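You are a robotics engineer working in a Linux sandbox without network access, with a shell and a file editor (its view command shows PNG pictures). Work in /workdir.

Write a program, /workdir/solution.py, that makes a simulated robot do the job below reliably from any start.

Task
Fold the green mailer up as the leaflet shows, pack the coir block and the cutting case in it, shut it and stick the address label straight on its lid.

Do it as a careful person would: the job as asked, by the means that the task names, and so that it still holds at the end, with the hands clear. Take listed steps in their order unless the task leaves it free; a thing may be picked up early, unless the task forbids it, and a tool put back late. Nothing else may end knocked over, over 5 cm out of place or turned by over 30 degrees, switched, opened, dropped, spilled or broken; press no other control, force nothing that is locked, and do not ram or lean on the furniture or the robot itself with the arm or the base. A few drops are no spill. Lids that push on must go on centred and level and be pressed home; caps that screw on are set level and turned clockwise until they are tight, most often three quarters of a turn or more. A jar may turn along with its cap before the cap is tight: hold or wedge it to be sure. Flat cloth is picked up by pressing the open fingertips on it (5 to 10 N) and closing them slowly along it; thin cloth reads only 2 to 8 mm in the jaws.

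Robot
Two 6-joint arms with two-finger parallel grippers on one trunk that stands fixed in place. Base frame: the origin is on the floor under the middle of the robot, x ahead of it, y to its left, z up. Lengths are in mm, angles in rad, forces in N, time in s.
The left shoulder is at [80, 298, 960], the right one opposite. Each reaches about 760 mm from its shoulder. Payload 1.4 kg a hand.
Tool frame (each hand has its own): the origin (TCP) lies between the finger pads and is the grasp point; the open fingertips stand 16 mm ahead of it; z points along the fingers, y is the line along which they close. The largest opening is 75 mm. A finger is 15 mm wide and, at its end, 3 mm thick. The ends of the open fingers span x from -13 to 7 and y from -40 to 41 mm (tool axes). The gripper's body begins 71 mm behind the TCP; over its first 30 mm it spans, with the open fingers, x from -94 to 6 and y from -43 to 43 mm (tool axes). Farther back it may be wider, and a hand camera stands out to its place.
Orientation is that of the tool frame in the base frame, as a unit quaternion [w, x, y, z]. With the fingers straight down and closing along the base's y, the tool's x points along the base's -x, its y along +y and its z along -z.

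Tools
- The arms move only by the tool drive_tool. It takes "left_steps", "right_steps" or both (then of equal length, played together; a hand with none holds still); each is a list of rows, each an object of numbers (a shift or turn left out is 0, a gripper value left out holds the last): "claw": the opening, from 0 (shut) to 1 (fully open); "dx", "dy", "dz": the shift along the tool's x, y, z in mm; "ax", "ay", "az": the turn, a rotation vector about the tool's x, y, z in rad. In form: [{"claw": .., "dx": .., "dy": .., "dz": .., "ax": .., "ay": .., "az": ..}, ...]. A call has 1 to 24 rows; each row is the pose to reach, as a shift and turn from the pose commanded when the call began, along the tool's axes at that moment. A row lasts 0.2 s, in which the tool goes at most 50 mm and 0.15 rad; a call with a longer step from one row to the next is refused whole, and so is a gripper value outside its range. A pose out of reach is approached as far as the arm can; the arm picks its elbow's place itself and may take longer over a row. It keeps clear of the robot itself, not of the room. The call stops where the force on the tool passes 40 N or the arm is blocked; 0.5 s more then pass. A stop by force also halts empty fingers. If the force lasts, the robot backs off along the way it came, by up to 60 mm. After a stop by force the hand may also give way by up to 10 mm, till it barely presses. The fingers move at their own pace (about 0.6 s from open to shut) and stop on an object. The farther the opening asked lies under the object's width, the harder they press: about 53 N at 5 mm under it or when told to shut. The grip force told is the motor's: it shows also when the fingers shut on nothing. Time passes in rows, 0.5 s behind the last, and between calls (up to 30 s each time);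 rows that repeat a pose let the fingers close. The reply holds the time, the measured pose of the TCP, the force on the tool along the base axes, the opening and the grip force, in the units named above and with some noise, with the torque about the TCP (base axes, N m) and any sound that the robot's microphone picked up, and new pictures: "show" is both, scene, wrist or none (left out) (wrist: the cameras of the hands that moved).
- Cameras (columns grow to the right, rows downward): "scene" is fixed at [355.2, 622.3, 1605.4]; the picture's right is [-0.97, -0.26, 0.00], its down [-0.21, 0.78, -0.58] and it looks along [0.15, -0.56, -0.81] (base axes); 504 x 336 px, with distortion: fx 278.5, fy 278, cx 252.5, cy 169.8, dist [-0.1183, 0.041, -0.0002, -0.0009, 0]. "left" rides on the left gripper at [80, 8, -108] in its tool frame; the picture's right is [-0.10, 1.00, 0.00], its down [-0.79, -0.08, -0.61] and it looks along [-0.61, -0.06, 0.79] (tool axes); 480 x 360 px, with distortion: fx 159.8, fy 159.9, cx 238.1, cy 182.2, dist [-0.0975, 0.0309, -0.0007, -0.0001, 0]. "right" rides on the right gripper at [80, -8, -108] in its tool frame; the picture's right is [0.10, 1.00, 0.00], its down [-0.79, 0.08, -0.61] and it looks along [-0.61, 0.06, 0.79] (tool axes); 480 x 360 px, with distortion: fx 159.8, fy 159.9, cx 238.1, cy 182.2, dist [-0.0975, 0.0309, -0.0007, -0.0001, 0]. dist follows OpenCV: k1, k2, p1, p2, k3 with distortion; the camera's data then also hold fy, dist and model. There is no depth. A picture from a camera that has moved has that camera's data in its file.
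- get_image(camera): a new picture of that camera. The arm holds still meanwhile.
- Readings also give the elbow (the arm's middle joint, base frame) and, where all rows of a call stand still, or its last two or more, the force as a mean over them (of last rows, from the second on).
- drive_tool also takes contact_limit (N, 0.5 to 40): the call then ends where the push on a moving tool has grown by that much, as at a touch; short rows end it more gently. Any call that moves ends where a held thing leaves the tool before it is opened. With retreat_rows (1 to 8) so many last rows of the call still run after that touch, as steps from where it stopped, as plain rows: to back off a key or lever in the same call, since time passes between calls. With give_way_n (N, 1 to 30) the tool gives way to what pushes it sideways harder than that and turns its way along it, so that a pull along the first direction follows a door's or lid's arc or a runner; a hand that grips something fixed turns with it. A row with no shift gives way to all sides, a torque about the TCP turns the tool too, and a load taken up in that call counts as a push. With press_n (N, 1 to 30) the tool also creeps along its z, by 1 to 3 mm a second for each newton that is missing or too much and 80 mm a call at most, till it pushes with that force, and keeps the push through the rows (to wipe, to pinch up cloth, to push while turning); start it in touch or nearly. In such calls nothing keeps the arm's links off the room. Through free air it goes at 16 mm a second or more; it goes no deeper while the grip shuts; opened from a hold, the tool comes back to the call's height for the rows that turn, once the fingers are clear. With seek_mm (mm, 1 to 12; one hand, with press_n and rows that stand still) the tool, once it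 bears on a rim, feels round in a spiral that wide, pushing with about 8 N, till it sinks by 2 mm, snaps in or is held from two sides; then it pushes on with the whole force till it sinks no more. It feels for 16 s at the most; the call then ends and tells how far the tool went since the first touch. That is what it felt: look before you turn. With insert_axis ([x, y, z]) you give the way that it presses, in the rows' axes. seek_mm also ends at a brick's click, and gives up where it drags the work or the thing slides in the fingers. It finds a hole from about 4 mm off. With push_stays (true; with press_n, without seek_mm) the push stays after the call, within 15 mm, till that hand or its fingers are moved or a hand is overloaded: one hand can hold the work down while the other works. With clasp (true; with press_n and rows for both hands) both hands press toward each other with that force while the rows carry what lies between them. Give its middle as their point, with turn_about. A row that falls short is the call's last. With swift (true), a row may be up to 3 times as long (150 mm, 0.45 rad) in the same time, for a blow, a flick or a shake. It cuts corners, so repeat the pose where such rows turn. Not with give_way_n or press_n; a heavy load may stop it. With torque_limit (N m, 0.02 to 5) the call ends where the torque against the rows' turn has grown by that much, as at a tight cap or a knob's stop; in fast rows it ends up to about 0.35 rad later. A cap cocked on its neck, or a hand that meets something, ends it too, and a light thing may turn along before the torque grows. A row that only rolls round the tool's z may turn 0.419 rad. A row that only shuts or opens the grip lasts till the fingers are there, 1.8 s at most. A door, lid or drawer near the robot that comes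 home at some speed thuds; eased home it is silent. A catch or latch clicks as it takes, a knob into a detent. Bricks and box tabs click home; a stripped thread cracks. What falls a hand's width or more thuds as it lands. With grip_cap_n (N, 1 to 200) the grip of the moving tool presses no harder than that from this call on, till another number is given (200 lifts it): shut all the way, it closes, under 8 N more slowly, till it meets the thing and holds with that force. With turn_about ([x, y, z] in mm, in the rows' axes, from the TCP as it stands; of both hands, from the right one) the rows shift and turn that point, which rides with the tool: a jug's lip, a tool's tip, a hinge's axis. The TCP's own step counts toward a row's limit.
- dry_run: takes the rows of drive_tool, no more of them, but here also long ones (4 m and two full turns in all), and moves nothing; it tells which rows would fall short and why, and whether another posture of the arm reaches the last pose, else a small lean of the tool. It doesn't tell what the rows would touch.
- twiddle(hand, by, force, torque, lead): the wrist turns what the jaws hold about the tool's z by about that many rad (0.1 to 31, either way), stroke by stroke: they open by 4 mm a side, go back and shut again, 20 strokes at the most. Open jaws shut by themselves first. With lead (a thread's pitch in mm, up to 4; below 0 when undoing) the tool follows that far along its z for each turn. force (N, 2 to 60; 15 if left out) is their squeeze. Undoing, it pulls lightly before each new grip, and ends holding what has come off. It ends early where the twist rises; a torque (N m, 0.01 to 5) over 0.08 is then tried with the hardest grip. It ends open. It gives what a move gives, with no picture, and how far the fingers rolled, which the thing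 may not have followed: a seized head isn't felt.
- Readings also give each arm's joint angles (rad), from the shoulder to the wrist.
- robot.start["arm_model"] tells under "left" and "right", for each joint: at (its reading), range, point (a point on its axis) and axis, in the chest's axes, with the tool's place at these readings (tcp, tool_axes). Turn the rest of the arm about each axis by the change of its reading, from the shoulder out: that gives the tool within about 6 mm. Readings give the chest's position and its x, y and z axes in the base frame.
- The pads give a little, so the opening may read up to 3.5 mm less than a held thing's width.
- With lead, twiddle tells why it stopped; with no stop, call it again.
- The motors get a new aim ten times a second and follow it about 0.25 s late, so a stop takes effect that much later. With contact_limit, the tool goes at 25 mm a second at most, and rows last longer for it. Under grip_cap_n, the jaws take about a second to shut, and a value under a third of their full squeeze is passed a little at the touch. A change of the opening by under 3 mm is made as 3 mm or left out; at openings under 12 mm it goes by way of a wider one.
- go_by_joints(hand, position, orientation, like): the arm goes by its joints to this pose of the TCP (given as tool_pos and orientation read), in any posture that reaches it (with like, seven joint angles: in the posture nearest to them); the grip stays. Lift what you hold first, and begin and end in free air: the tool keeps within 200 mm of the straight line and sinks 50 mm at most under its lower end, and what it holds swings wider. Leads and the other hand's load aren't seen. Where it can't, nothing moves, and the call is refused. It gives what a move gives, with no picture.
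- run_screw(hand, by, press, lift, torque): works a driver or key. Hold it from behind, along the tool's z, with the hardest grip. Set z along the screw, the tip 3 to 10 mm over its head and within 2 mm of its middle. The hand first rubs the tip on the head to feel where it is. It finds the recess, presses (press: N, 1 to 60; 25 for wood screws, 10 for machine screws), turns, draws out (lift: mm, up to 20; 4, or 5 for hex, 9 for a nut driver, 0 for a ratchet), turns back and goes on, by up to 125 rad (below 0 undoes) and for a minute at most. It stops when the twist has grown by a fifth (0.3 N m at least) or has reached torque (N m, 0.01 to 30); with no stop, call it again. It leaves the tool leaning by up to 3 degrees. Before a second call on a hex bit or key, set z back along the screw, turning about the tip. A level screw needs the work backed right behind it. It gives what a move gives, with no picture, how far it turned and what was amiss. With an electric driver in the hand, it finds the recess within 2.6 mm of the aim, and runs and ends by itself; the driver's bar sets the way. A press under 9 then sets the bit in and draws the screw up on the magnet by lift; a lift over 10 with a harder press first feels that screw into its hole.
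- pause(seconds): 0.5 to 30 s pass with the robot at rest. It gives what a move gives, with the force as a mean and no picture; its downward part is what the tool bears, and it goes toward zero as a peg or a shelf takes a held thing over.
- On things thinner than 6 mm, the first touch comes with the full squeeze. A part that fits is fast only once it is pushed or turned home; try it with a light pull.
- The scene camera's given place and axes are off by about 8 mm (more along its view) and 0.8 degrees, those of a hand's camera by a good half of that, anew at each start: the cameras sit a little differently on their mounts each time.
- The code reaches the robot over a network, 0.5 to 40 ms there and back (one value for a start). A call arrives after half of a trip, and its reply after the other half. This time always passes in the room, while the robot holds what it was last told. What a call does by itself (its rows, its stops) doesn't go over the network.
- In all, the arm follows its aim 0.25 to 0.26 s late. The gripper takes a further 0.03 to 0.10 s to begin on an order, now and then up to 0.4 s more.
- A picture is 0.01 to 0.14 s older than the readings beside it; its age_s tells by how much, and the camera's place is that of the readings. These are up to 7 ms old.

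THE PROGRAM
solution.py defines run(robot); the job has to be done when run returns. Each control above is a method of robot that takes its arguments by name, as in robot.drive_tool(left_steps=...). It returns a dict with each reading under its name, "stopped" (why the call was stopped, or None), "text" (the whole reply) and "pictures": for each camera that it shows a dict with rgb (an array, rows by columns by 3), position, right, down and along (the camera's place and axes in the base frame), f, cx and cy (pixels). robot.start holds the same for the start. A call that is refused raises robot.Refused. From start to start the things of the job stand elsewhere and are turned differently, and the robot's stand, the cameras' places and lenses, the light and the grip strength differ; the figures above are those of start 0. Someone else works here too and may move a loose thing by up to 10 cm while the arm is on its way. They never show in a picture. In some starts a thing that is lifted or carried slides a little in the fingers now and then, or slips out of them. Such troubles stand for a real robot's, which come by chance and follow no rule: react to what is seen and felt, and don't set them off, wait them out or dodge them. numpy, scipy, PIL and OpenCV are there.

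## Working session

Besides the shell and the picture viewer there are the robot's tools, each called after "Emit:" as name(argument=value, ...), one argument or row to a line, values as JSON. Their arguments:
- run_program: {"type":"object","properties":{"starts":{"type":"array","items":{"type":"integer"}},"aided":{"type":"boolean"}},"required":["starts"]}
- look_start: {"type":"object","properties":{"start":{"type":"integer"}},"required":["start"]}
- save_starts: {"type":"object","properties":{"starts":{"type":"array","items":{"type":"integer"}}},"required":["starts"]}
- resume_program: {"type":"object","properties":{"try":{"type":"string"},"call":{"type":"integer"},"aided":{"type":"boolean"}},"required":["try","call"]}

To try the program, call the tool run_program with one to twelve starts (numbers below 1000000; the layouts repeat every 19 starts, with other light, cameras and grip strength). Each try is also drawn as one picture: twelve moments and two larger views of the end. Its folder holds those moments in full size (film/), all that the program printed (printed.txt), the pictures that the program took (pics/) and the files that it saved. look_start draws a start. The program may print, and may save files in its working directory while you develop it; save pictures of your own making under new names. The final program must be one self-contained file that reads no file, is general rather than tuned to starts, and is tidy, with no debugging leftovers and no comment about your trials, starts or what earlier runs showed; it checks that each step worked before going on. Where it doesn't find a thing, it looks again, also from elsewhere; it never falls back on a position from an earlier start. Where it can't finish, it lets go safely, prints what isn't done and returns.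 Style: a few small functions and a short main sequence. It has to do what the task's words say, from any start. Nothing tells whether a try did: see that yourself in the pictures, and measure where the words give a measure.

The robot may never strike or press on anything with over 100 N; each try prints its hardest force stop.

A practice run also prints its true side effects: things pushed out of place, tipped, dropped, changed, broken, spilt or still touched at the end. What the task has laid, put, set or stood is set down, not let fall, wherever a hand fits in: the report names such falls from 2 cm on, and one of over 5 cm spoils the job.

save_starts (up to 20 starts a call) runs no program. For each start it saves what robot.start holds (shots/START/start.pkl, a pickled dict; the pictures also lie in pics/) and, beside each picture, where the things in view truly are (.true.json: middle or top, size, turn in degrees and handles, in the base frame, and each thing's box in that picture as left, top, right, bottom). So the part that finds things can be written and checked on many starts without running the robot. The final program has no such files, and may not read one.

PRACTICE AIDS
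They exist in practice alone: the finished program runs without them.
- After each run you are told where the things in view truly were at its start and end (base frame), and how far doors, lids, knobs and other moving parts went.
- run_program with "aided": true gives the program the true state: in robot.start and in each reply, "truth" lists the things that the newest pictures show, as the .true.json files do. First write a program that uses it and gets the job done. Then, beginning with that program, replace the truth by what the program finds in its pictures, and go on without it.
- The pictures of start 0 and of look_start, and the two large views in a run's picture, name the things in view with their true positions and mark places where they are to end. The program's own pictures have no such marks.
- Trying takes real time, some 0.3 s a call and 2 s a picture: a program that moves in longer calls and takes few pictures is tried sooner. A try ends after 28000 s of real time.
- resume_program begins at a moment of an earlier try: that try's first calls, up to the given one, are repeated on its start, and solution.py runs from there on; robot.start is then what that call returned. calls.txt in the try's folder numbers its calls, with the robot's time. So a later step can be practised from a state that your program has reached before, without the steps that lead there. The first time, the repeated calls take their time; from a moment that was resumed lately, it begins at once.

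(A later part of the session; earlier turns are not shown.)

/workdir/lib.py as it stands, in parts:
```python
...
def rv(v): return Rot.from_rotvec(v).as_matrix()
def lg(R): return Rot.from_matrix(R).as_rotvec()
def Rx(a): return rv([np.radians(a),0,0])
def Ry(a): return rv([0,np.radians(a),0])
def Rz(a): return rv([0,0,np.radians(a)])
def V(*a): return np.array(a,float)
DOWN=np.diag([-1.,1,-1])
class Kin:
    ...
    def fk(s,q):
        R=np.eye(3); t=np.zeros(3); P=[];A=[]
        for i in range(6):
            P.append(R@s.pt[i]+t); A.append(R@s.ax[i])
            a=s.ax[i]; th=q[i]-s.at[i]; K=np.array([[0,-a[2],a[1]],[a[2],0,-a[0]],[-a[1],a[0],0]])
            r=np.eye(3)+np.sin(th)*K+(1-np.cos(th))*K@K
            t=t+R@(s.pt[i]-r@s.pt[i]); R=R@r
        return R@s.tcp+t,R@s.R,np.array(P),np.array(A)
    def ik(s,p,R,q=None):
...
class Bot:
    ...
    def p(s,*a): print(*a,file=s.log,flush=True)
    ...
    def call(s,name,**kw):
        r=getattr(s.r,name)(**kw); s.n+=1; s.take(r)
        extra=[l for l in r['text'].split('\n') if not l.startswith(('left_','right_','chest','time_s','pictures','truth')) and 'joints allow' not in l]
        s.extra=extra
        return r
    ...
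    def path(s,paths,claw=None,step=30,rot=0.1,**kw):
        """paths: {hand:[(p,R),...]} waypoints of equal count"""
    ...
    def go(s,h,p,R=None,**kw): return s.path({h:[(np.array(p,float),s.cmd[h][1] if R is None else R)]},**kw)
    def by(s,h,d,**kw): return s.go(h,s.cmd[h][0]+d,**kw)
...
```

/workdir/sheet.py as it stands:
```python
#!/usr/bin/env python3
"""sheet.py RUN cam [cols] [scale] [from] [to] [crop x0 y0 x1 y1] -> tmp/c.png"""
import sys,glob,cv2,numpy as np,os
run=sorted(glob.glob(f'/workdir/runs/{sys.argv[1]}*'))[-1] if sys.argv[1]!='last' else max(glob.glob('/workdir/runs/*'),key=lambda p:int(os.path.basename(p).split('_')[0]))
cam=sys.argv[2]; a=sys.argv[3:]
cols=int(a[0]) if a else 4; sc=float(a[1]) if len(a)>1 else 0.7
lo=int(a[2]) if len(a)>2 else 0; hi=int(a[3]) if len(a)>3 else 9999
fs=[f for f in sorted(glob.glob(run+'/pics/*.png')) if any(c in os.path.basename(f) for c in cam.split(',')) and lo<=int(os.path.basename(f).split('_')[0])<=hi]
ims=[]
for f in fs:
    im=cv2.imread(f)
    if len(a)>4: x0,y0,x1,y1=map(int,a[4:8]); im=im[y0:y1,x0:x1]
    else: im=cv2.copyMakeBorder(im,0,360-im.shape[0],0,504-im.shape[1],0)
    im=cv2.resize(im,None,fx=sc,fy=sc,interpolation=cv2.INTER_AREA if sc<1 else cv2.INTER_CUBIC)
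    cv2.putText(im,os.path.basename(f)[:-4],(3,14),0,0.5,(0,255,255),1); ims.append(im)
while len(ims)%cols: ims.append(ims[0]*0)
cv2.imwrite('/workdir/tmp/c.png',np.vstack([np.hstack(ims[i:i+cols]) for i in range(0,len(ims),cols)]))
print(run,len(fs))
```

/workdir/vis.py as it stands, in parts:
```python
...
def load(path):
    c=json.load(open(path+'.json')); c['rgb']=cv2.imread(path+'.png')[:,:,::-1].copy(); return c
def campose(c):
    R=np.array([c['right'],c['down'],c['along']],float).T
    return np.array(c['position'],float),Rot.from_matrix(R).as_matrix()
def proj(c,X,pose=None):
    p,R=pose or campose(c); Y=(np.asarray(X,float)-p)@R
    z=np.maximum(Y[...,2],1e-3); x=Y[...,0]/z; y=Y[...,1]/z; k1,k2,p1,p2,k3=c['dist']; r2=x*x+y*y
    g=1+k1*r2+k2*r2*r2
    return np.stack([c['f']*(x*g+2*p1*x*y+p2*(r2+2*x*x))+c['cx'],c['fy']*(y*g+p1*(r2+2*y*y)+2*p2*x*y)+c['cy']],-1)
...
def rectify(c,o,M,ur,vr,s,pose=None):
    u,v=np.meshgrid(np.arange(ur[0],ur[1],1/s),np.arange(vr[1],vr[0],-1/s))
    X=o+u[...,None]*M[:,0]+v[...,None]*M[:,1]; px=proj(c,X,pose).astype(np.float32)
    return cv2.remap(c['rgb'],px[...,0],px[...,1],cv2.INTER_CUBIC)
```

View /workdir/tmp/c.png

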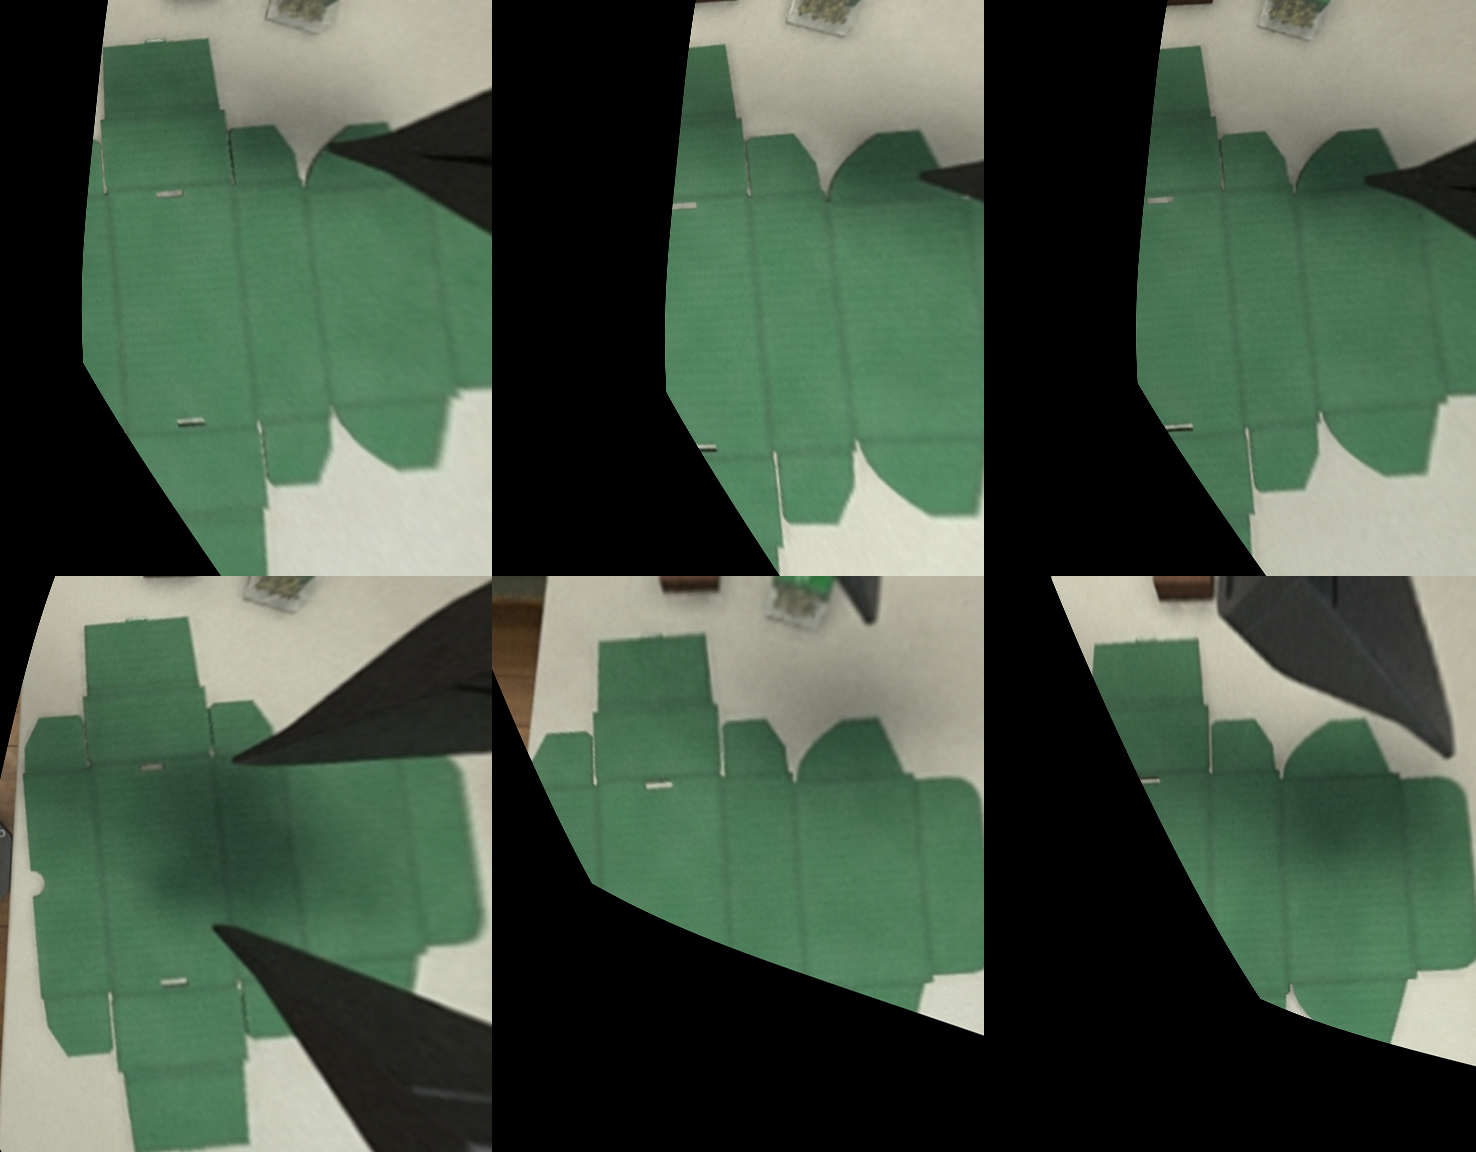

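```bash
cd /workdir; cat >> vis.py <<'E'
from scipy.ndimage import map_coordinates
from scipy.optimize import least_squares
def greenness(rgb):
    f=rgb.astype(np.float32); return (f[...,1]-np.maximum(f[...,0],f[...,2]))/(f[...,1]+15)
def sample(img,px):
    px=px.astype(np.float32); sh=px.shape[:-1]
    o=cv2.remap(img,px[...,0].reshape(sh[0],-1),px[...,1].reshape(sh[0],-1),cv2.INTER_LINEAR,borderMode=cv2.BORDER_REPLICATE)
    return o.reshape(sh+img.shape[2:])
def find_edges(c,px,n,reach):
    """offset along n (px) of the nearest green-to-pale edge"""
    f=c['rgb'].astype(np.float32); t=np.arange(-reach-3,reach+3.1,0.5)
    prof=sample(f,px[:,None]+n[:,None]*t[None,:,None]); g=greenness(prof); br=prof[...,0]
    a,b=slice(0,-10),slice(10,None)
    ok=(g[:,a]>0.13)&(g[:,b]<0.09)&(br[:,b]>1.25*br[:,a])
    grad=np.gradient(br,axis=1)[:,5:-5]
    sc=np.where(ok,grad,0)*np.exp(-0.5*(t[5:-5]/(reach+1))**2); k=sc.argmax(1); i=np.arange(len(px))
    k=np.clip(k,1,sc.shape[1]-2); y0,y1,y2=grad[i,k-1],grad[i,k],grad[i,k+1]
    off=t[5:-5][k]+0.5*np.clip(0.5*(y0-y2)/np.minimum(y0-2*y1+y2,-1e-3),-1,1)
    h,w=f.shape[:2]
    return off,(sc.max(1)>1)&(px[:,0]>3)&(px[:,0]<w-4)&(px[:,1]>3)&(px[:,1]<h-4)
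E
cat > tmp/ba.py <<'E'
import sys; sys.path.insert(0,'/workdir')
from vis import *
import glob
H=np.array([(-100,0),(-103,7.5),(-110,11),(-110,92.4),(-106,118),(-92,137.6),(-56,137.6),(-54,100),
 (-51,100),(-51,161),(-46,161.7),(-43.5,219),(43.5,219),(46,161.7),(51,161),(51,100),(54,100),(56,137.6),(92,137.6),(106,118),(110,92),
 (113,90),(119,106),(132,121),(156,134),(184,134),(201,88),(210,87),(210.5,81),(243,81),(253,78),(260,71),(262.6,61),(262.6,0)],float)
skip={7,15,20,26,27,6,8,14,16}
def pts(H):
    P=[];N=[]
    for i in range(len(H)-1):
        if i in skip and i not in(8,14): continue
        a,b=H[i],H[i+1]; L=np.linalg.norm(H0[i+1]-H0[i]); n=max(2,int(L/4)); t=(np.arange(n)+.5)/n
        if i==8: t=0.7+0.3*t
        if i==14: t=0.3*t
        if i==11: t=t[abs(t-.5)>0.15]
        d=(b-a)/np.linalg.norm(b-a); P.append(a+t[:,None]*(b-a)); N.append(np.tile([-d[1],d[0]],(len(t),1)))
    P=np.vstack(P);N=np.vstack(N); P=np.vstack([P,P*[1,-1]]);N=np.vstack([N,N*[1,-1]])
    return np.c_[P,np.full(len(P),3.)],np.c_[N,np.zeros(len(N))]
H0=H.copy()
fs=sorted(glob.glob('runs/005_start0/pics/*_left.png'))[1:6]+[f'runs/003_start0/pics/00{i}_left.png' for i in (2,4,5,6,7,8)]+['runs/004_start0/pics/'+x+'.png' for x in('002_left','019_left','026_right','027_right','023_left')]
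cs=[load(f[:-4]) for f in fs]; M=Rz(7.6); C=V(463,121,735)
poses=[(M.T@(campose(c)[0]-C),M.T@campose(c)[1]) for c in cs]
def upd(po,x): return po[0]+x[:3],rv(x[3:]/200)@po[1]
def meas(c,po,P,N,reach):
    px=proj(c,P,po); t=proj(c,P+np.cross([0,0,1],N)*0.5,po)-px; n=np.c_[t[:,1],-t[:,0]]; n/=np.linalg.norm(n,axis=1)[:,None]+1e-9
    n*=np.sign(((proj(c,P+N*0.5,po)-px)*n).sum(1))[:,None]
    off,ok=find_edges(c,px,n,reach); ok&=((P-po[0])@po[1])[:,2]>30
    return px+n*off[:,None],n,ok
P,N=pts(H)
for reach in (20,20,12,12,8,5,3):
    for i,c in enumerate(cs):
        q,n,ok=meas(c,poses[i],P,N,reach)
        r=least_squares(lambda x:np.r_[((proj(c,P[ok],upd(poses[i],x))-q[ok])*n[ok]).sum(1),x*0.05],np.zeros(6),loss='soft_l1',f_scale=reach/8)
        poses[i]=upd(poses[i],r.x)
for it in range(4):
    P,N=pts(H); ms=[meas(c,po,P,N,4 if it<2 else 2) for c,po in zip(cs,poses)]
    def f(x):
        h=H+x[:H.size].reshape(H.shape); p,_=pts(h); o=[]
        for i,(c,(q,n,ok)) in enumerate(zip(cs,ms)):
            o.append(((proj(c,p[ok],upd(poses[i],x[H.size+6*i:][:6]))-q[ok])*n[ok]).sum(1))
        o.append((h-H0).ravel()*0.1); o.append(5*np.array([h[2,0]+110,h[3,0]+110,h[11,1]-219,h[12,1]-219,h[-1,0]-262.6,h[0,1],h[-1,1],h[11,0]+h[12,0],h[5,0]+h[18,0]]))
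        return np.concatenate(o)
    r=least_squares(f,np.zeros(H.size+6*len(cs)),loss='soft_l1',f_scale=0.4,max_nfev=15)
    H=H+r.x[:H.size].reshape(H.shape); poses=[upd(po,r.x[H.size+6*i:][:6]) for i,po in enumerate(poses)]
    print(np.median(abs(r.fun)))
print(H.round(1).tolist())
acc=0;wt=0
for c,po,fn in zip(cs,poses,fs):
    p0,R0=campose(c); print(fn[-25:],'dpos',M@po[0]+C-p0,'drot',np.degrees(lg(M@po[1]@R0.T)))
    im=rectify(c,V(0,0,3),np.eye(3),(-125,275),(-5,235),4,po).astype(float); im2=rectify(c,V(0,0,3),np.diag([1,-1,1]),(-125,275),(-5,235),4,po).astype(float)
    for sg,x in ((1,im),(-1,im2)):
        u,v=np.meshgrid(np.arange(-125,275,.25),np.arange(235,-5,-.25)); d=np.sqrt((u-po[0][0])**2+(sg*v-po[0][1])**2+po[0][2]**2)
        w=cv2.erode((x[...,1]>62).astype(np.uint8),np.ones((25,25)))*(200/d)**8; acc=acc+x*w[...,None]; wt=wt+w
im=np.clip(acc/(wt[...,None]+1e-9),0,255).astype(np.uint8).copy()
for u,v in H: cv2.circle(im,(int((u+125)*4),int((235-v)*4)),2,(255,0,0),-1)
cv2.imwrite('tmp/c.png',im[:,:,::-1])
E
time python3 tmp/ba.py
```

```text
0.1461870029940256
0.11656720916769149
0.12978377009625144
0.13666402016947082
[[-98.5, 0.0], [-103.3, 8.5], [-110.1, 10.5], [-110.1, 82.3], [-106.3, 115.9], [-92.2, 140.1], [-56.0, 139.8], [-54.0, 100.0], [-65.1, 101.2], [-49.4, 160.5], [-48.8, 161.9], [-46.0, 218.9], [46.0, 218.8], [48.8, 161.5], [48.9, 160.4], [67.7, 101.3], [54.0, 100.0], [56.2, 139.6], [92.3, 140.0], [106.8, 114.8], [108.2, 91.6], [113.5, 90.9], [118.8, 103.7], [131.8, 118.4], [154.3, 134.3], [185.9, 134.2], [202.2, 88.4], [210.0, 87.0], [210.8, 79.8], [242.5, 79.8], [251.9, 77.1], [259.9, 68.9], [262.9, 59.5], [262.7, -0.0]]
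_start0/pics/002_left.png dpos [-4.6  1.1  4. ] drot [ 3.3  1.3 -4.7]
_start0/pics/003_left.png dpos [-13.6   1.5  -6.5] drot [ 3.7  4.2 -4.7]
_start0/pics/005_left.png dpos [-11.2   1.9   1.3] drot [ 3.3  1.5 -4.9]
_start0/pics/006_left.png dpos [-3.8  3.2  1.9] drot [ 3.6  0.8 -4.8]
_start0/pics/007_left.png dpos [-4.1  0.9  3.7] drot [ 3.4  1.4 -4.9]
_start0/pics/002_left.png dpos [ -9.3 -11.9  -9.8] drot [ 4.6  1.3 -3.8]
_start0/pics/004_left.png dpos [ -4.3 -13.6 -14.4] drot [ 5.4  1.9 -2.6]
_start0/pics/005_left.png dpos [ -1.9 -15.6 -12.4] drot [ 5.1  2.2 -1.9]
_start0/pics/006_left.png dpos [ -4.3 -14.4 -12.4] drot [ 5.5  1.6 -2.3]
_start0/pics/007_left.png dpos [-1.7  3.2  3.4] drot [ 2.8  0.3 -5. ]
_start0/pics/008_left.png dpos [-2.4  3.4  3.1] drot [ 2.9  0.3 -5.1]
_start0/pics/002_left.png dpos [11.   3.4  1.3] drot [ 2.8 -2.  -4. ]
_start0/pics/019_left.png dpos [  50.8 -132.4 -263.8] drot [ 13.4 -35.1  52.8]
start0/pics/026_right.png dpos [-1.7  8.6 -3.2] drot [-2.   1.2 -2.5]
start0/pics/027_right.png dpos [-1.7  7.4 -1.8] drot [-2.2  1.5 -2.5]
_start0/pics/023_left.png dpos [0.7 3.9 5.3] drot [ 1.9  0.3 -5.6]
real	0m36.231s
user	0m44.791s
sys	0m2.730s
```

View /workdir/tmp/c.png

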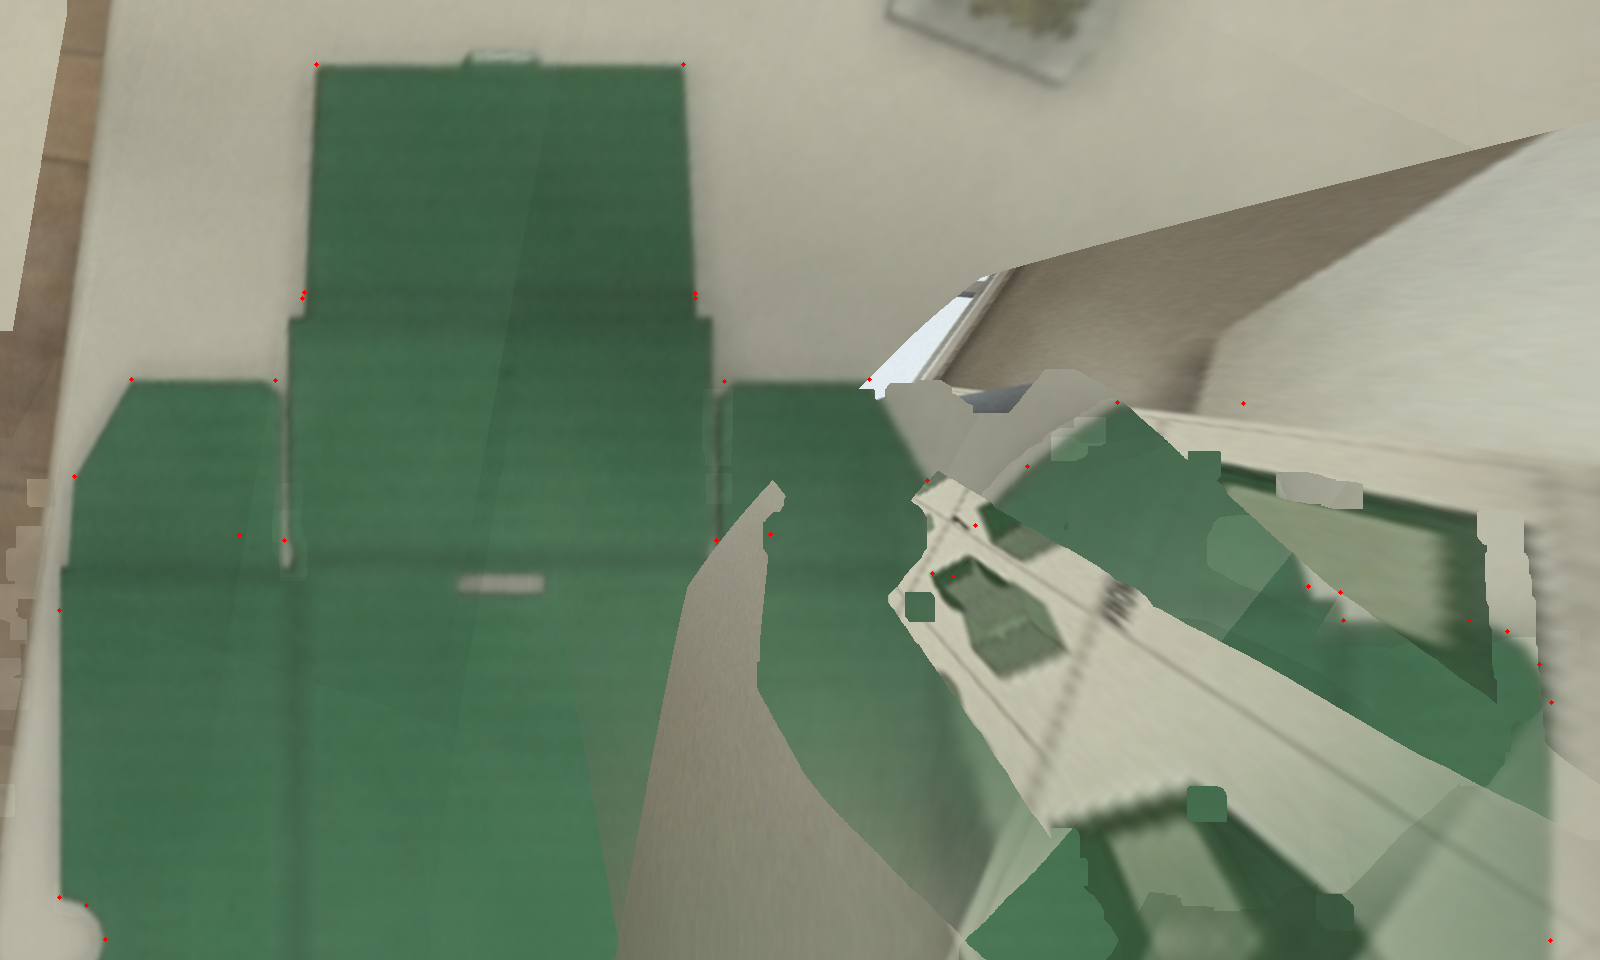

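```bash
cd /workdir; python3 - <<'E'
s=open('tmp/ba.py').read()
s=s.replace("'019_left',","").replace("(-110,92.4),(-106,118),(-92,137.6),(-56,137.6),(-54,100)","(-110,92.4),(-106.5,116),(-92,140),(-58,140),(-54,100)").replace("(-51,100),(-51,161),(-46,161.7),(-43.5,219),(43.5,219),(46,161.7),(51,161),(51,100),(54,100),(56,137.6),(92,137.6),(106,118)","(-53,100),(-53,155),(-49,156),(-46,219),(46,219),(49,156),(53,155),(53,100),(54,100),(58,140),(92,140),(106.5,116)")
s=s.replace("if i==8: t=0.7+0.3*t","if i==8: t=0.8+0.15*t").replace("if i==14: t=0.3*t","if i==14: t=0.05+0.15*t").replace("h[11,1]-219,","h[8,0]-h[9,0],h[14,0]-h[15,0],h[11,1]-219,")
s=s.replace("print(fn[-25:],'dpos',M@po[0]+C-p0,'drot',np.degrees(lg(M@po[1]@R0.T)))","pass")
s=s.replace("for u,v in H:","im=np.clip((im.astype(float)-40)*1.6,0,255).astype(np.uint8)\nfor u,v in H:")
open('tmp/ba.py','w').write(s)
E
python3 tmp/ba.py
```

```text
0.10745410512127651
0.09863557197085288
0.09793597704304184
0.10091464013898095
[[-98.6, 0.0], [-103.4, 8.5], [-110.1, 10.5], [-110.1, 87.2], [-106.0, 116.4], [-92.3, 140.1], [-58.0, 140.1], [-54.0, 100.0], [-53.1, 100.0], [-53.1, 155.6], [-49.2, 155.8], [-46.0, 218.9], [46.0, 218.8], [49.1, 155.9], [53.2, 155.4], [53.2, 100.0], [54.0, 100.0], [58.0, 139.8], [92.3, 140.0], [106.9, 114.8], [108.2, 92.0], [113.2, 89.9], [118.6, 103.4], [131.7, 118.3], [154.3, 134.3], [186.0, 134.2], [202.2, 88.4], [210.0, 87.0], [210.5, 79.8], [241.7, 79.9], [250.7, 77.6], [258.6, 71.1], [263.0, 60.0], [262.8, -0.0]]
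```

View /workdir/tmp/c.png

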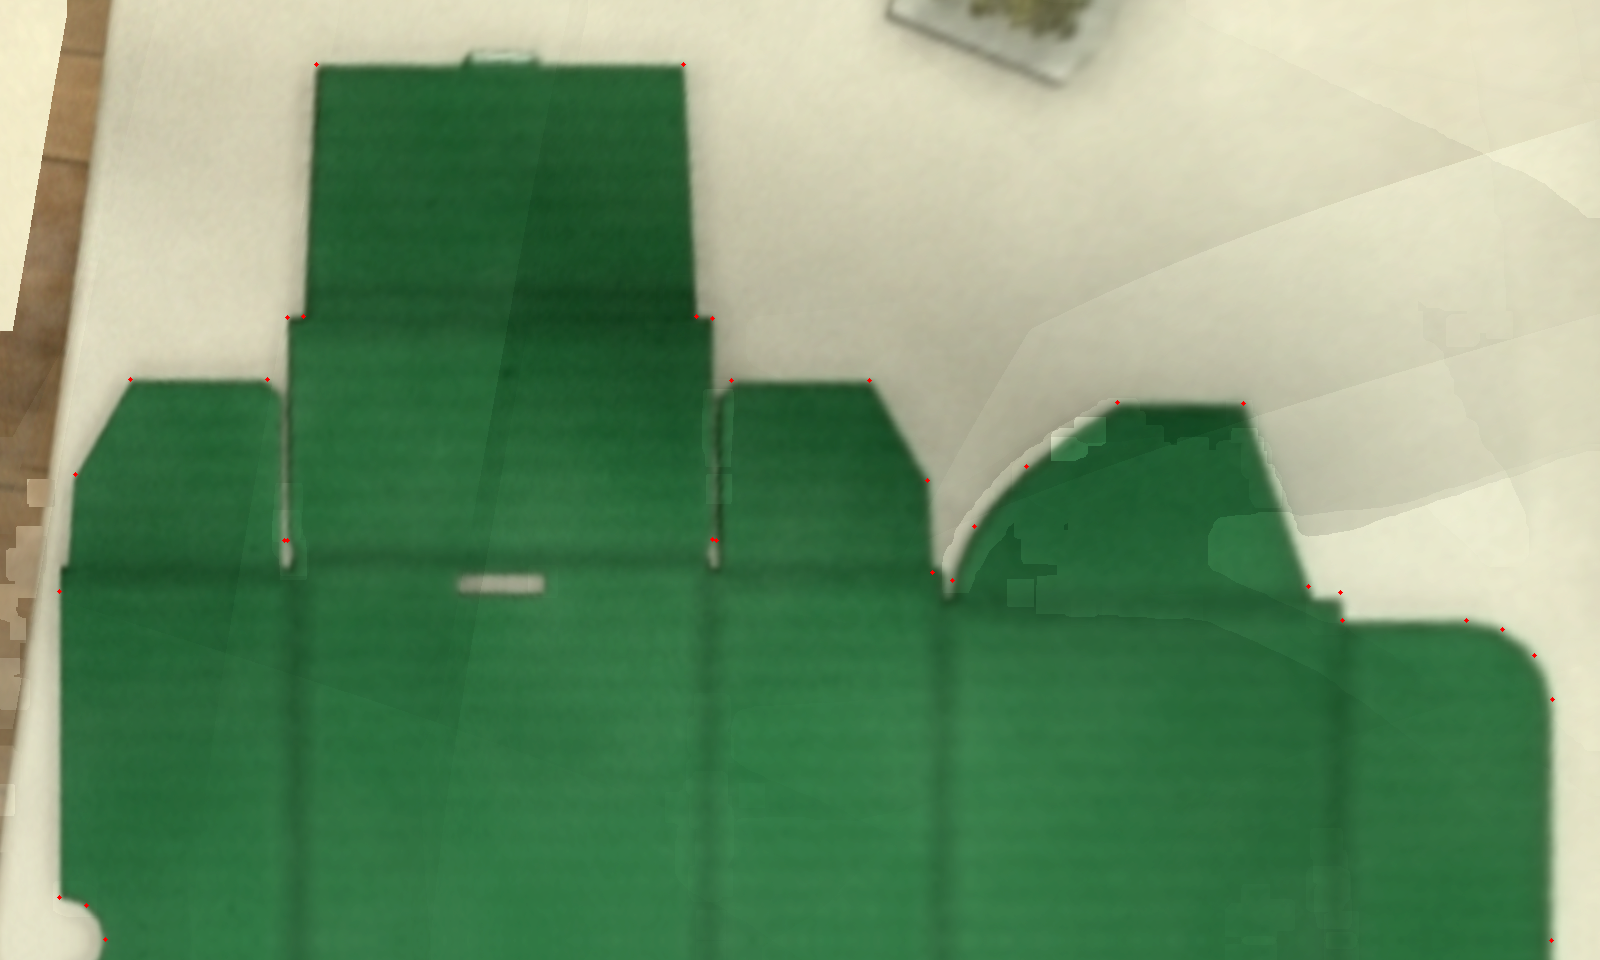

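```bash
cd /workdir
cat > solution.py <<'E'
import sys
sys.path.insert(0,'/workdir')
from lib import *
def run(robot):
    b=Bot(robot); st=robot.start
    K={h:Kin(st['arm_model'][h]) for h in('left','right')}
    data=[]
    def rec(h,tag,r,pic=False):
        q=np.array(r[h+'_joint angles'])[[0,1,3,4,5,6]]
        data.append(dict(h=h,tag=tag,t=r['time_s'],cmd=b.cmd[h],meas=b.meas(h),q=q,F=r[h+'_contact_force'],T=r[h+'_wrist_torque'],pic=r['pictures'].get(h)))
    rng=np.random.default_rng(1)
    b.path({'left':[(V(350,350,950),DOWN)],'right':[(V(350,-350,950),DOWN)]},claw=0)
    for h,sg in(('left',1),('right',-1)):
        for i in range(22):
            while 1:
                p=V(rng.uniform(400,520),rng.uniform(40,200) if sg>0 else rng.uniform(-60,100),rng.uniform(790,900))
                R=Rz(-sg*35)@Ry(rng.uniform(-40,10))@Rx(rng.uniform(-25,25))@Rz(sg*35+rng.uniform(-70,70))@DOWN
                q,e=K[h].ik(p,R)
                if e<0.5 and (np.minimum(q-K[h].rng[:,0],K[h].rng[:,1]-q)>0.2).all() and q[2]>0.6: break
            rec(h,'move',b.go(h,p,R,show='wrist'))
            if i%6==0:
                rec(h,'pause',b.call('pause',seconds=1)); rec(h,'pause',b.call('pause',seconds=3))
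                for d in (-3,-3,-3,-3,3,3,3,3,3,3,3,3): rec(h,'small',b.by(h,V(0,0,d)))
        b.go(h,V(350,sg*350,950),DOWN)
    pickle.dump((data,st['arm_model']),open('data.pkl','wb'))
E
```

```text
(no output)
```

Emit:
run_program(
  starts=[0],
)

```text
start 0: the program ran to its end; ended at 234 s after 159 calls; force stops 0; side effects: none; picture: runs/006_start0/film.png
truly, at the start (base frame, mm): green mailer middle [463.0, 121.0, 736.0], turned -82.0 degrees; coir block middle [461.0, 426.0, 743.0], turned -86.0 degrees; green mailer inside top [467.0, 121.0, 738.0], turned -82.0 degrees; cutting case middle [566.0, 416.0, 743.0], turned 76.0 degrees; address label middle [530.0, -239.0, 810.0], turned -115.0 degrees; green mailer right front ear middle [399.0, -3.0, 736.0], turned to -0.0 degrees (shut 90.0, open 0.0); green mailer front wall middle [383.0, 110.0, 736.0], turned to 0.0 degrees (shut 90.0, open 0.0); green mailer right outer wall middle [480.0, -3.0, 736.0], turned to -0.0 degrees (shut 90.0, open 0.0); green mailer left front ear middle [369.0, 224.0, 736.0], turned to -0.0 degrees (shut 90.0, open 0.0); green mailer right wall top middle [484.0, -36.0, 736.0], turned to -0.0 degrees (shut 90.0, open 0.0); green mailer right inner wall middle [488.0, -68.0, 736.0], turned to -0.0 degrees (shut 90.0, open 0.0); green mailer left wall top middle [442.0, 278.0, 736.0], turned to -0.0 degrees (shut 90.0, open 0.0); green mailer left inner wall middle [438.0, 310.0, 736.0], turned to -0.0 degrees (shut 90.0, open 0.0); green mailer left outer wall middle [446.0, 245.0, 736.0], turned to -0.0 degrees (shut 90.0, open 0.0); green mailer right back ear middle [557.0, 18.0, 736.0], turned to 0.0 degrees (shut 90.0, open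 0.0); green mailer left back ear middle [527.0, 245.0, 736.0], turned to 0.0 degrees (shut 90.0, open 0.0)
truly, at the end (base frame, mm): green mailer middle [463.0, 121.0, 736.0], turned -82.0 degrees; coir block middle [461.0, 426.0, 743.0], turned -86.0 degrees; green mailer inside top [467.0, 121.0, 738.0], turned -82.0 degrees; cutting case middle [566.0, 416.0, 743.0], turned 76.0 degrees; address label middle [530.0, -239.0, 810.0], turned -115.0 degrees; green mailer left inner wall middle [438.0, 310.0, 736.0], turned to -0.0 degrees (shut 90.0, open 0.0); green mailer left wall top middle [442.0, 278.0, 736.0], turned to -0.0 degrees (shut 90.0, open 0.0); green mailer left front ear middle [369.0, 224.0, 736.0], turned to -0.0 degrees (shut 90.0, open 0.0); green mailer left outer wall middle [446.0, 245.0, 736.0], turned to -0.0 degrees (shut 90.0, open 0.0); green mailer left back ear middle [527.0, 245.0, 736.0], turned to 0.0 degrees (shut 90.0, open 0.0); label feeder middle [573.0, -259.0, 772.0], turned -115.0 degrees; green mailer front wall middle [383.0, 110.0, 736.0], turned to 0.0 degrees (shut 90.0, open 0.0); green mailer left lid wing middle [608.0, 247.0, 736.0], turned to 0.0 degrees (shut 90.0, open 0.0); green mailer back wall middle [544.0, 132.0, 736.0], turned to -0.0 degrees (shut 90.0, open 0.0); green mailer right inner wall middle [488.0, -68.0, 736.0], turned to -0.0 degrees (shut 90.0, open 0.0); green mailer right wall top middle [484.0, -36.0, 736.0], turned to -0.0 degrees (shut 90.0, open 0.0)
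truly, parts that move: green mailer right front ear turns from 90 (shut) to 0 (open) degrees: -0 at the start, -0 to -0 on the way, -0 at the end; green mailer front wall turns from 90 (shut) to 0 (open) degrees: 0 at the start, 0 to 0 on the way, 0 at the end; green mailer right outer wall turns from 90 (shut) to 0 (open) degrees: -0 at the start, -0 to -0 on the way, -0 at the end; green mailer left front ear turns from 90 (shut) to 0 (open) degrees: -0 at the start, -0 to -0 on the way, -0 at the end; green mailer right wall top turns from 90 (shut) to 0 (open) degrees: -0 at the start, -0 to -0 on the way, -0 at the end; green mailer right inner wall turns from 90 (shut) to 0 (open) degrees: -0 at the start, -0 to -0 on the way, -0 at the end; green mailer left wall top turns from 90 (shut) to 0 (open) degrees: -0 at the start, -0 to -0 on the way, -0 at the end; green mailer left inner wall turns from 90 (shut) to 0 (open) degrees: -0 at the start, -0 to -0 on the way, -0 at the end
```

```bash
cd /workdir; cat > tmp/t.py <<'E'
import sys; sys.path.insert(0,'/workdir')
from vis import *
data,am=pickle.load(open('runs/006_start0/data.pkl','rb'))
K={h:Kin(am[h]) for h in am}
for h in K:
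    prev=None; n=0
    for d in data:
        if d['h']!=h: continue
        qc,e=K[h].ik(*d['cmd'],d['q']); qm,e=K[h].ik(*d['meas'],d['q'])
        n+=1
        if h=='left' and n<42 or h=='right' and 15<n<40: print(d['tag'][0],'lag',((qc-qm)*1000).round().astype(int),'dq',((qm-prev)*1000).round().astype(int) if prev is not None else '','fkerr',(K[h].fk(d['q'])[0]-d['meas'][0]).round(),'d',d['meas'][0]-d['cmd'][0])
        prev=qm
print(K['left'].fk(np.array([0,0,np.pi/2,0,np.pi/2,0]))[2], K['left'].fk(np.array([0,0,np.pi/2,0,np.pi/2,0]))[:2])
E
python3 tmp/t.py
```

```text
m lag [  3  18 -16  16  -7   0] dq  fkerr [0. 0. 0.] d [2.6 2.1 2.9]
p lag [  4  16 -12  13  -7   1] dq [ 0  2 -4  4  0  0] fkerr [-0. -0. -0.] d [2.5 2.2 3. ]
p lag [  3  15 -12  12  -7   2] dq [ 1  0 -1  0  0 -1] fkerr [0. 0. 0.] d [2.5 2.  3. ]
s lag [ 3 16 -4  2 -7  2] dq [ 0  3 -3  1  0  0] fkerr [ 0.  0. -0.] d [2.4 2.  5.2]
s lag [ 3 16  4 -6 -7  2] dq [ 0  3 -3 -1  0  0] fkerr [ 0.  0. -0.] d [2.8 2.  7.3]
s lag [ 3 15  8 -8 -7  2] dq [ 0  5  1 -6  0  0] fkerr [-0.  0.  0.] d [3.1 1.9 7.7]
s lag [  3  13  12 -10  -7   3] dq [ 0  6  0 -6  0  0] fkerr [ 0. -0.  0.] d [3.6 1.9 7.7]
s lag [ 3 10  7 -3 -7  2] dq [ 0 -1  0  1  0  0] fkerr [-0.  0.  0.] d [3.5 1.8 5.1]
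s lag [ 3  7  1  6 -7  3] dq [ 0 -1  1 -1  0  0] fkerr [-0.  0.  0.] d [3.4 1.9 2.1]
s lag [ 3  3 -4 11 -6  2] dq [ 0  0  0  4 -1  0] fkerr [0. 0. 0.] d [ 2.4  1.8 -0.5]
s lag [  3   1 -10  11  -5   3] dq [ 0 -2  1  9 -1 -1] fkerr [-0.  0. -0.] d [ 0.5  2.3 -2.3]
s lag [ 3 -5 -2  3 -7  3] dq [  0   3 -13  17   1   0] fkerr [0. 0. 0.] d [-0.   2.6 -2.7]
s lag [ 3 -6 -6  8 -7  3] dq [ 0 -2 -2  4  0  0] fkerr [-0.  0. -0.] d [-0.1  2.5 -4.2]
s lag [  3  -8 -10  10  -6   4] dq [ 0 -1 -2  7  0 -1] fkerr [0. 0. 0.] d [-1.   2.8 -5.7]
s lag [  4 -12  -6   8  -6   2] dq [ -1   1 -10  12   0   1] fkerr [-0.  0. -0.] d [-0.9  2.9 -6.4]
m lag [  6 -16  11 -16  14  10] dq [  179  -601   996 -1266   170   499] fkerr [0. 0. 0.] d [-1.1  1.7 -5.6]
m lag [ -2  17 -17  17  -9  -7] dq [-212  161 -269  632 -480 -599] fkerr [-0.  0.  0.] d [0.  0.2 2. ]
m lag [  3 -10   4   0   5   8] dq [ 209 -329  400 -352  293 1652] fkerr [0. 0. 0.] d [ 0.3  0.3 -2.7]
m lag [  2  21 -21  16  -8  -3] dq [-327  411 -525  293 -367 -375] fkerr [-0.  0. -0.] d [-0.2  1.8  3.7]
m lag [  1  19 -20  15   6   6] dq [ 417   70 -340  478  568  288] fkerr [-0.  0. -0.] d [-0.5 -0.1  3.5]
m lag [ -5  -7   9 -14 -12 -12] dq [ -129  -594  1239 -1239  -114  -221] fkerr [ 0. -0.  0.] d [ 0.2 -0.2 -1.8]
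p lag [ -4  -7   8 -13 -11 -12] dq [-1  0  1 -1  0  0] fkerr [ 0. -0. -0.] d [ 0.1  0.  -2. ]
p lag [ -4  -7   7 -11 -11 -12] dq [ 0  0  1 -2  0  1] fkerr [-0. -0.  0.] d [ 0.   0.1 -2.1]
s lag [ -5   1   5  -9 -12 -12] dq [  0   1   6 -16   0   0] fkerr [ 0. -0.  0.] d [ 0.7 -0.3  0.7]
s lag [ -4  11   2  -7 -12 -11] dq [  0   0   7 -16   0  -1] fkerr [ 0. -0.  1.] d [ 1.1 -0.4  3.6]
s lag [ -5  12   4  -6 -12 -12] dq [  1  10   2 -15   1   1] fkerr [-0.  0. -1.] d [ 2.  -0.9  4.5]
s lag [ -3  10   2  -4 -10 -10] dq [ -2  12   5 -16  -3  -2] fkerr [-0. -0. -0.] d [ 1.6 -0.4  3.6]
s lag [ -3   0  -2   9  -9 -10] dq [ 0 -1  0  1  0  0] fkerr [ 0. -1.  0.] d [ 1.6 -0.3  0.8]
s lag [ -4  -9  -4  12 -10 -11] dq [ 1 -1 -1 11  1  1] fkerr [ 0.  1. -0.] d [ 0.1  0.  -3. ]
s lag [ -3 -14  -6  13  -9 -10] dq [-1 -5 -2 13 -1 -1] fkerr [-0. -0.  0.] d [-1.   0.5 -5.3]
s lag [ -5  -9 -11   9 -13 -12] dq [  2 -16   1  18   4   2] fkerr [0. 0. 0.] d [-2.7  1.1 -5.4]
s lag [ -4 -10 -11  11  -9 -10] dq [-1 -8 -4 12 -4 -3] fkerr [ 0. -0. -0.] d [-2.8  0.9 -5.8]
s lag [ -3 -12 -10  11 -10  -9] dq [ 0 -8 -5 15  1 -1] fkerr [-0.  0. -0.] d [-2.6  1.2 -6.3]
s lag [ -2 -12 -11  13  -8  -9] dq [-1 -9 -4 12 -2  0] fkerr [-0.  0.  0.] d [-2.4  1.2 -6.3]
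s lag [ -3 -14  -9  13  -9  -9] dq [ 0 -8 -6 14  0  0] fkerr [-0.  0. -0.] d [-2.   0.9 -6.3]
m lag [  6  17 -14   8  -1  -9] dq [   37   455 -1018   944   -15  -245] fkerr [0. 0. 0.] d [0.7 2.6 4. ]
m lag [-3 20 -8 13 -7 -7] dq [-231   28   70  249 -195 -143] fkerr [0. 0. 0.] d [ 2.3 -0.5  4.6]
m lag [  3  16  -8  -7   9 -13] dq [ 541  265 -503  108  527 -700] fkerr [ 0.  0. -0.] d [-2.1  0.9  4.9]
m lag [ -4 -16  12 -15  -3   8] dq [ -391  -447  1041 -1219  -331  1204] fkerr [-0.  0. -1.] d [-1.4 -0.8 -6. ]
m lag [  5  -8   6   2  10 -12] dq [   21     5  -227   367   130 -1716] fkerr [0. 0. 1.] d [ 1.3 -0.4 -1.8]
m lag [  1  19 -11   4 -13   4] dq [ 125  139 -321  161 -266  351] fkerr [ 1. -0.  0.] d [0.6 2.8 5.4]
m lag [ -2 -20   9  -9  -7  10] dq [ -36  -84  135  -18 -224 1316] fkerr [-0.  1.  1.] d [-1.  -1.4 -8.4]
m lag [ -2  13   1  -3 -10  -9] dq [-254  112  153 -111 -363   -1] fkerr [-0. -0. -0.] d [2.1 0.8 5.8]
m lag [ 5 17 -9  5  7 -8] dq [ 254   16 -170   73  577 -204] fkerr [ 0. -1.  0.] d [ 2.  -0.2  6.1]
m lag [ -2 -19  13   6  -7  -6] dq [-207 -349  468 -154 -419 -523] fkerr [ 0. -0.  0.] d [ 3.2  1.6 -4.9]
m lag [  2  14 -10   7   3   8] dq [  -5  319 -533  115  -10  852] fkerr [-0. -0. -0.] d [ 0.3 -0.5  4.8]
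m lag [  4 -20  17 -13   8  -9] dq [  285  -198   276   243   609 -1405] fkerr [ 0. -0.  0.] d [-0.2 -0.4 -4.6]
p lag [  4 -21  15 -13   8  -9] dq [ 0  1  2 -1 -1  0] fkerr [ 0.  0. -0.] d [-0.4 -0.8 -5.4]
p lag [  4 -20  15 -13   8  -9] dq [0 0 1 0 0 0] fkerr [-0.  0. -0.] d [-0.5 -0.8 -5.4]
s lag [  4 -18  14 -13   6  -9] dq [ 0  1  7 -9  2  0] fkerr [0. 0. 0.] d [-0.4 -1.  -4.3]
s lag [  3 -14  19 -15   6  -8] dq [ 1  0  1 -8  0 -1] fkerr [-0. -0. -0.] d [ 0.4  0.3 -1.7]
s lag [  3 -11  16 -11   7  -7] dq [  0  -1  10 -14  -1  -1] fkerr [-0. -0. -0.] d [ 0.6  0.6 -1. ]
s lag [  2  -5  13 -12   6  -8] dq [ 1 -2  9 -9  1  1] fkerr [1. 0. 0.] d [0.1 0.5 0.5]
s lag [ 3 -8  7 -2  6 -7] dq [ 0 -1  0  0  0  0] fkerr [0. 0. 0.] d [ 0.2  0.3 -2.3]
s lag [  2 -12   1   5   7  -8] dq [ 0  0 -1  3  0  1] fkerr [ 0. -0.  0.] d [-0.2  0.2 -5.2]
s lag [  4 -17  -3   7   7  -6] dq [-1  1 -2  7  0 -2] fkerr [0. 0. 0.] d [-0.6 -1.  -8. ]
s lag [  3 -19 -10  10   6  -8] dq [1 0 0 7 0 2] fkerr [0. 0. 1.] d [ -1.9  -2.  -10.8]
s lag [  2 -22  -9   7   5  -9] dq [ 1  0 -8 13  1  1] fkerr [ 0. -0.  0.] d [ -2.5  -2.3 -11.6]
s lag [  2 -21 -12   9   5  -9] dq [ 0 -4 -4  8  0  0] fkerr [ 0. -0.  0.] d [ -2.6  -2.5 -11.9]
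s lag [  2 -22  -7   6   5  -9] dq [  0  -1 -13  14   0   0] fkerr [ 0. -0. -0.] d [ -2.2  -2.1 -11.2]
s lag [  3 -22  -8   7   5  -9] dq [ 0 -3 -6  9  0  0] fkerr [-0. -0. -0.] d [ -2.1  -2.2 -11.4]
m lag [ -2 -13   2  -3  -5   8] dq [-101  154  -73   -9 -121 1870] fkerr [ 0. -0. -0.] d [-1.8 -1.5 -5.3]
m lag [  7 -18  11 -12  -2  -8] dq [    5  -171   302  -297  -136 -1986] fkerr [ 0. -0. -0.] d [ 0.2 -3.8 -5. ]
m lag [-4 12 -6  3  8  9] dq [ -24   34  -63   65  144 1645] fkerr [-0.  0.  0.] d [-1.8  2.5  4. ]
m lag [ -4 -11 -10  14  -9   4] dq [-228 -120    0  179 -317  339] fkerr [ 1. -0.  0.] d [-1.2 -0.  -7.3]
[[  60.   300.   919.1]
 [  80.   299.9  960. ]
 [  80.   300.  1224. ]
 [ 325.   300.  1284. ]
 [ 399.1  300.  1323.5]
 [ 434.3  300.1 1284. ]] (array([ 565.3,  300.1, 1240. ]), array([[ 0., -0.,  1.],
       [ 0.,  1.,  0.],
       [-1.,  0.,  0.]]))
```

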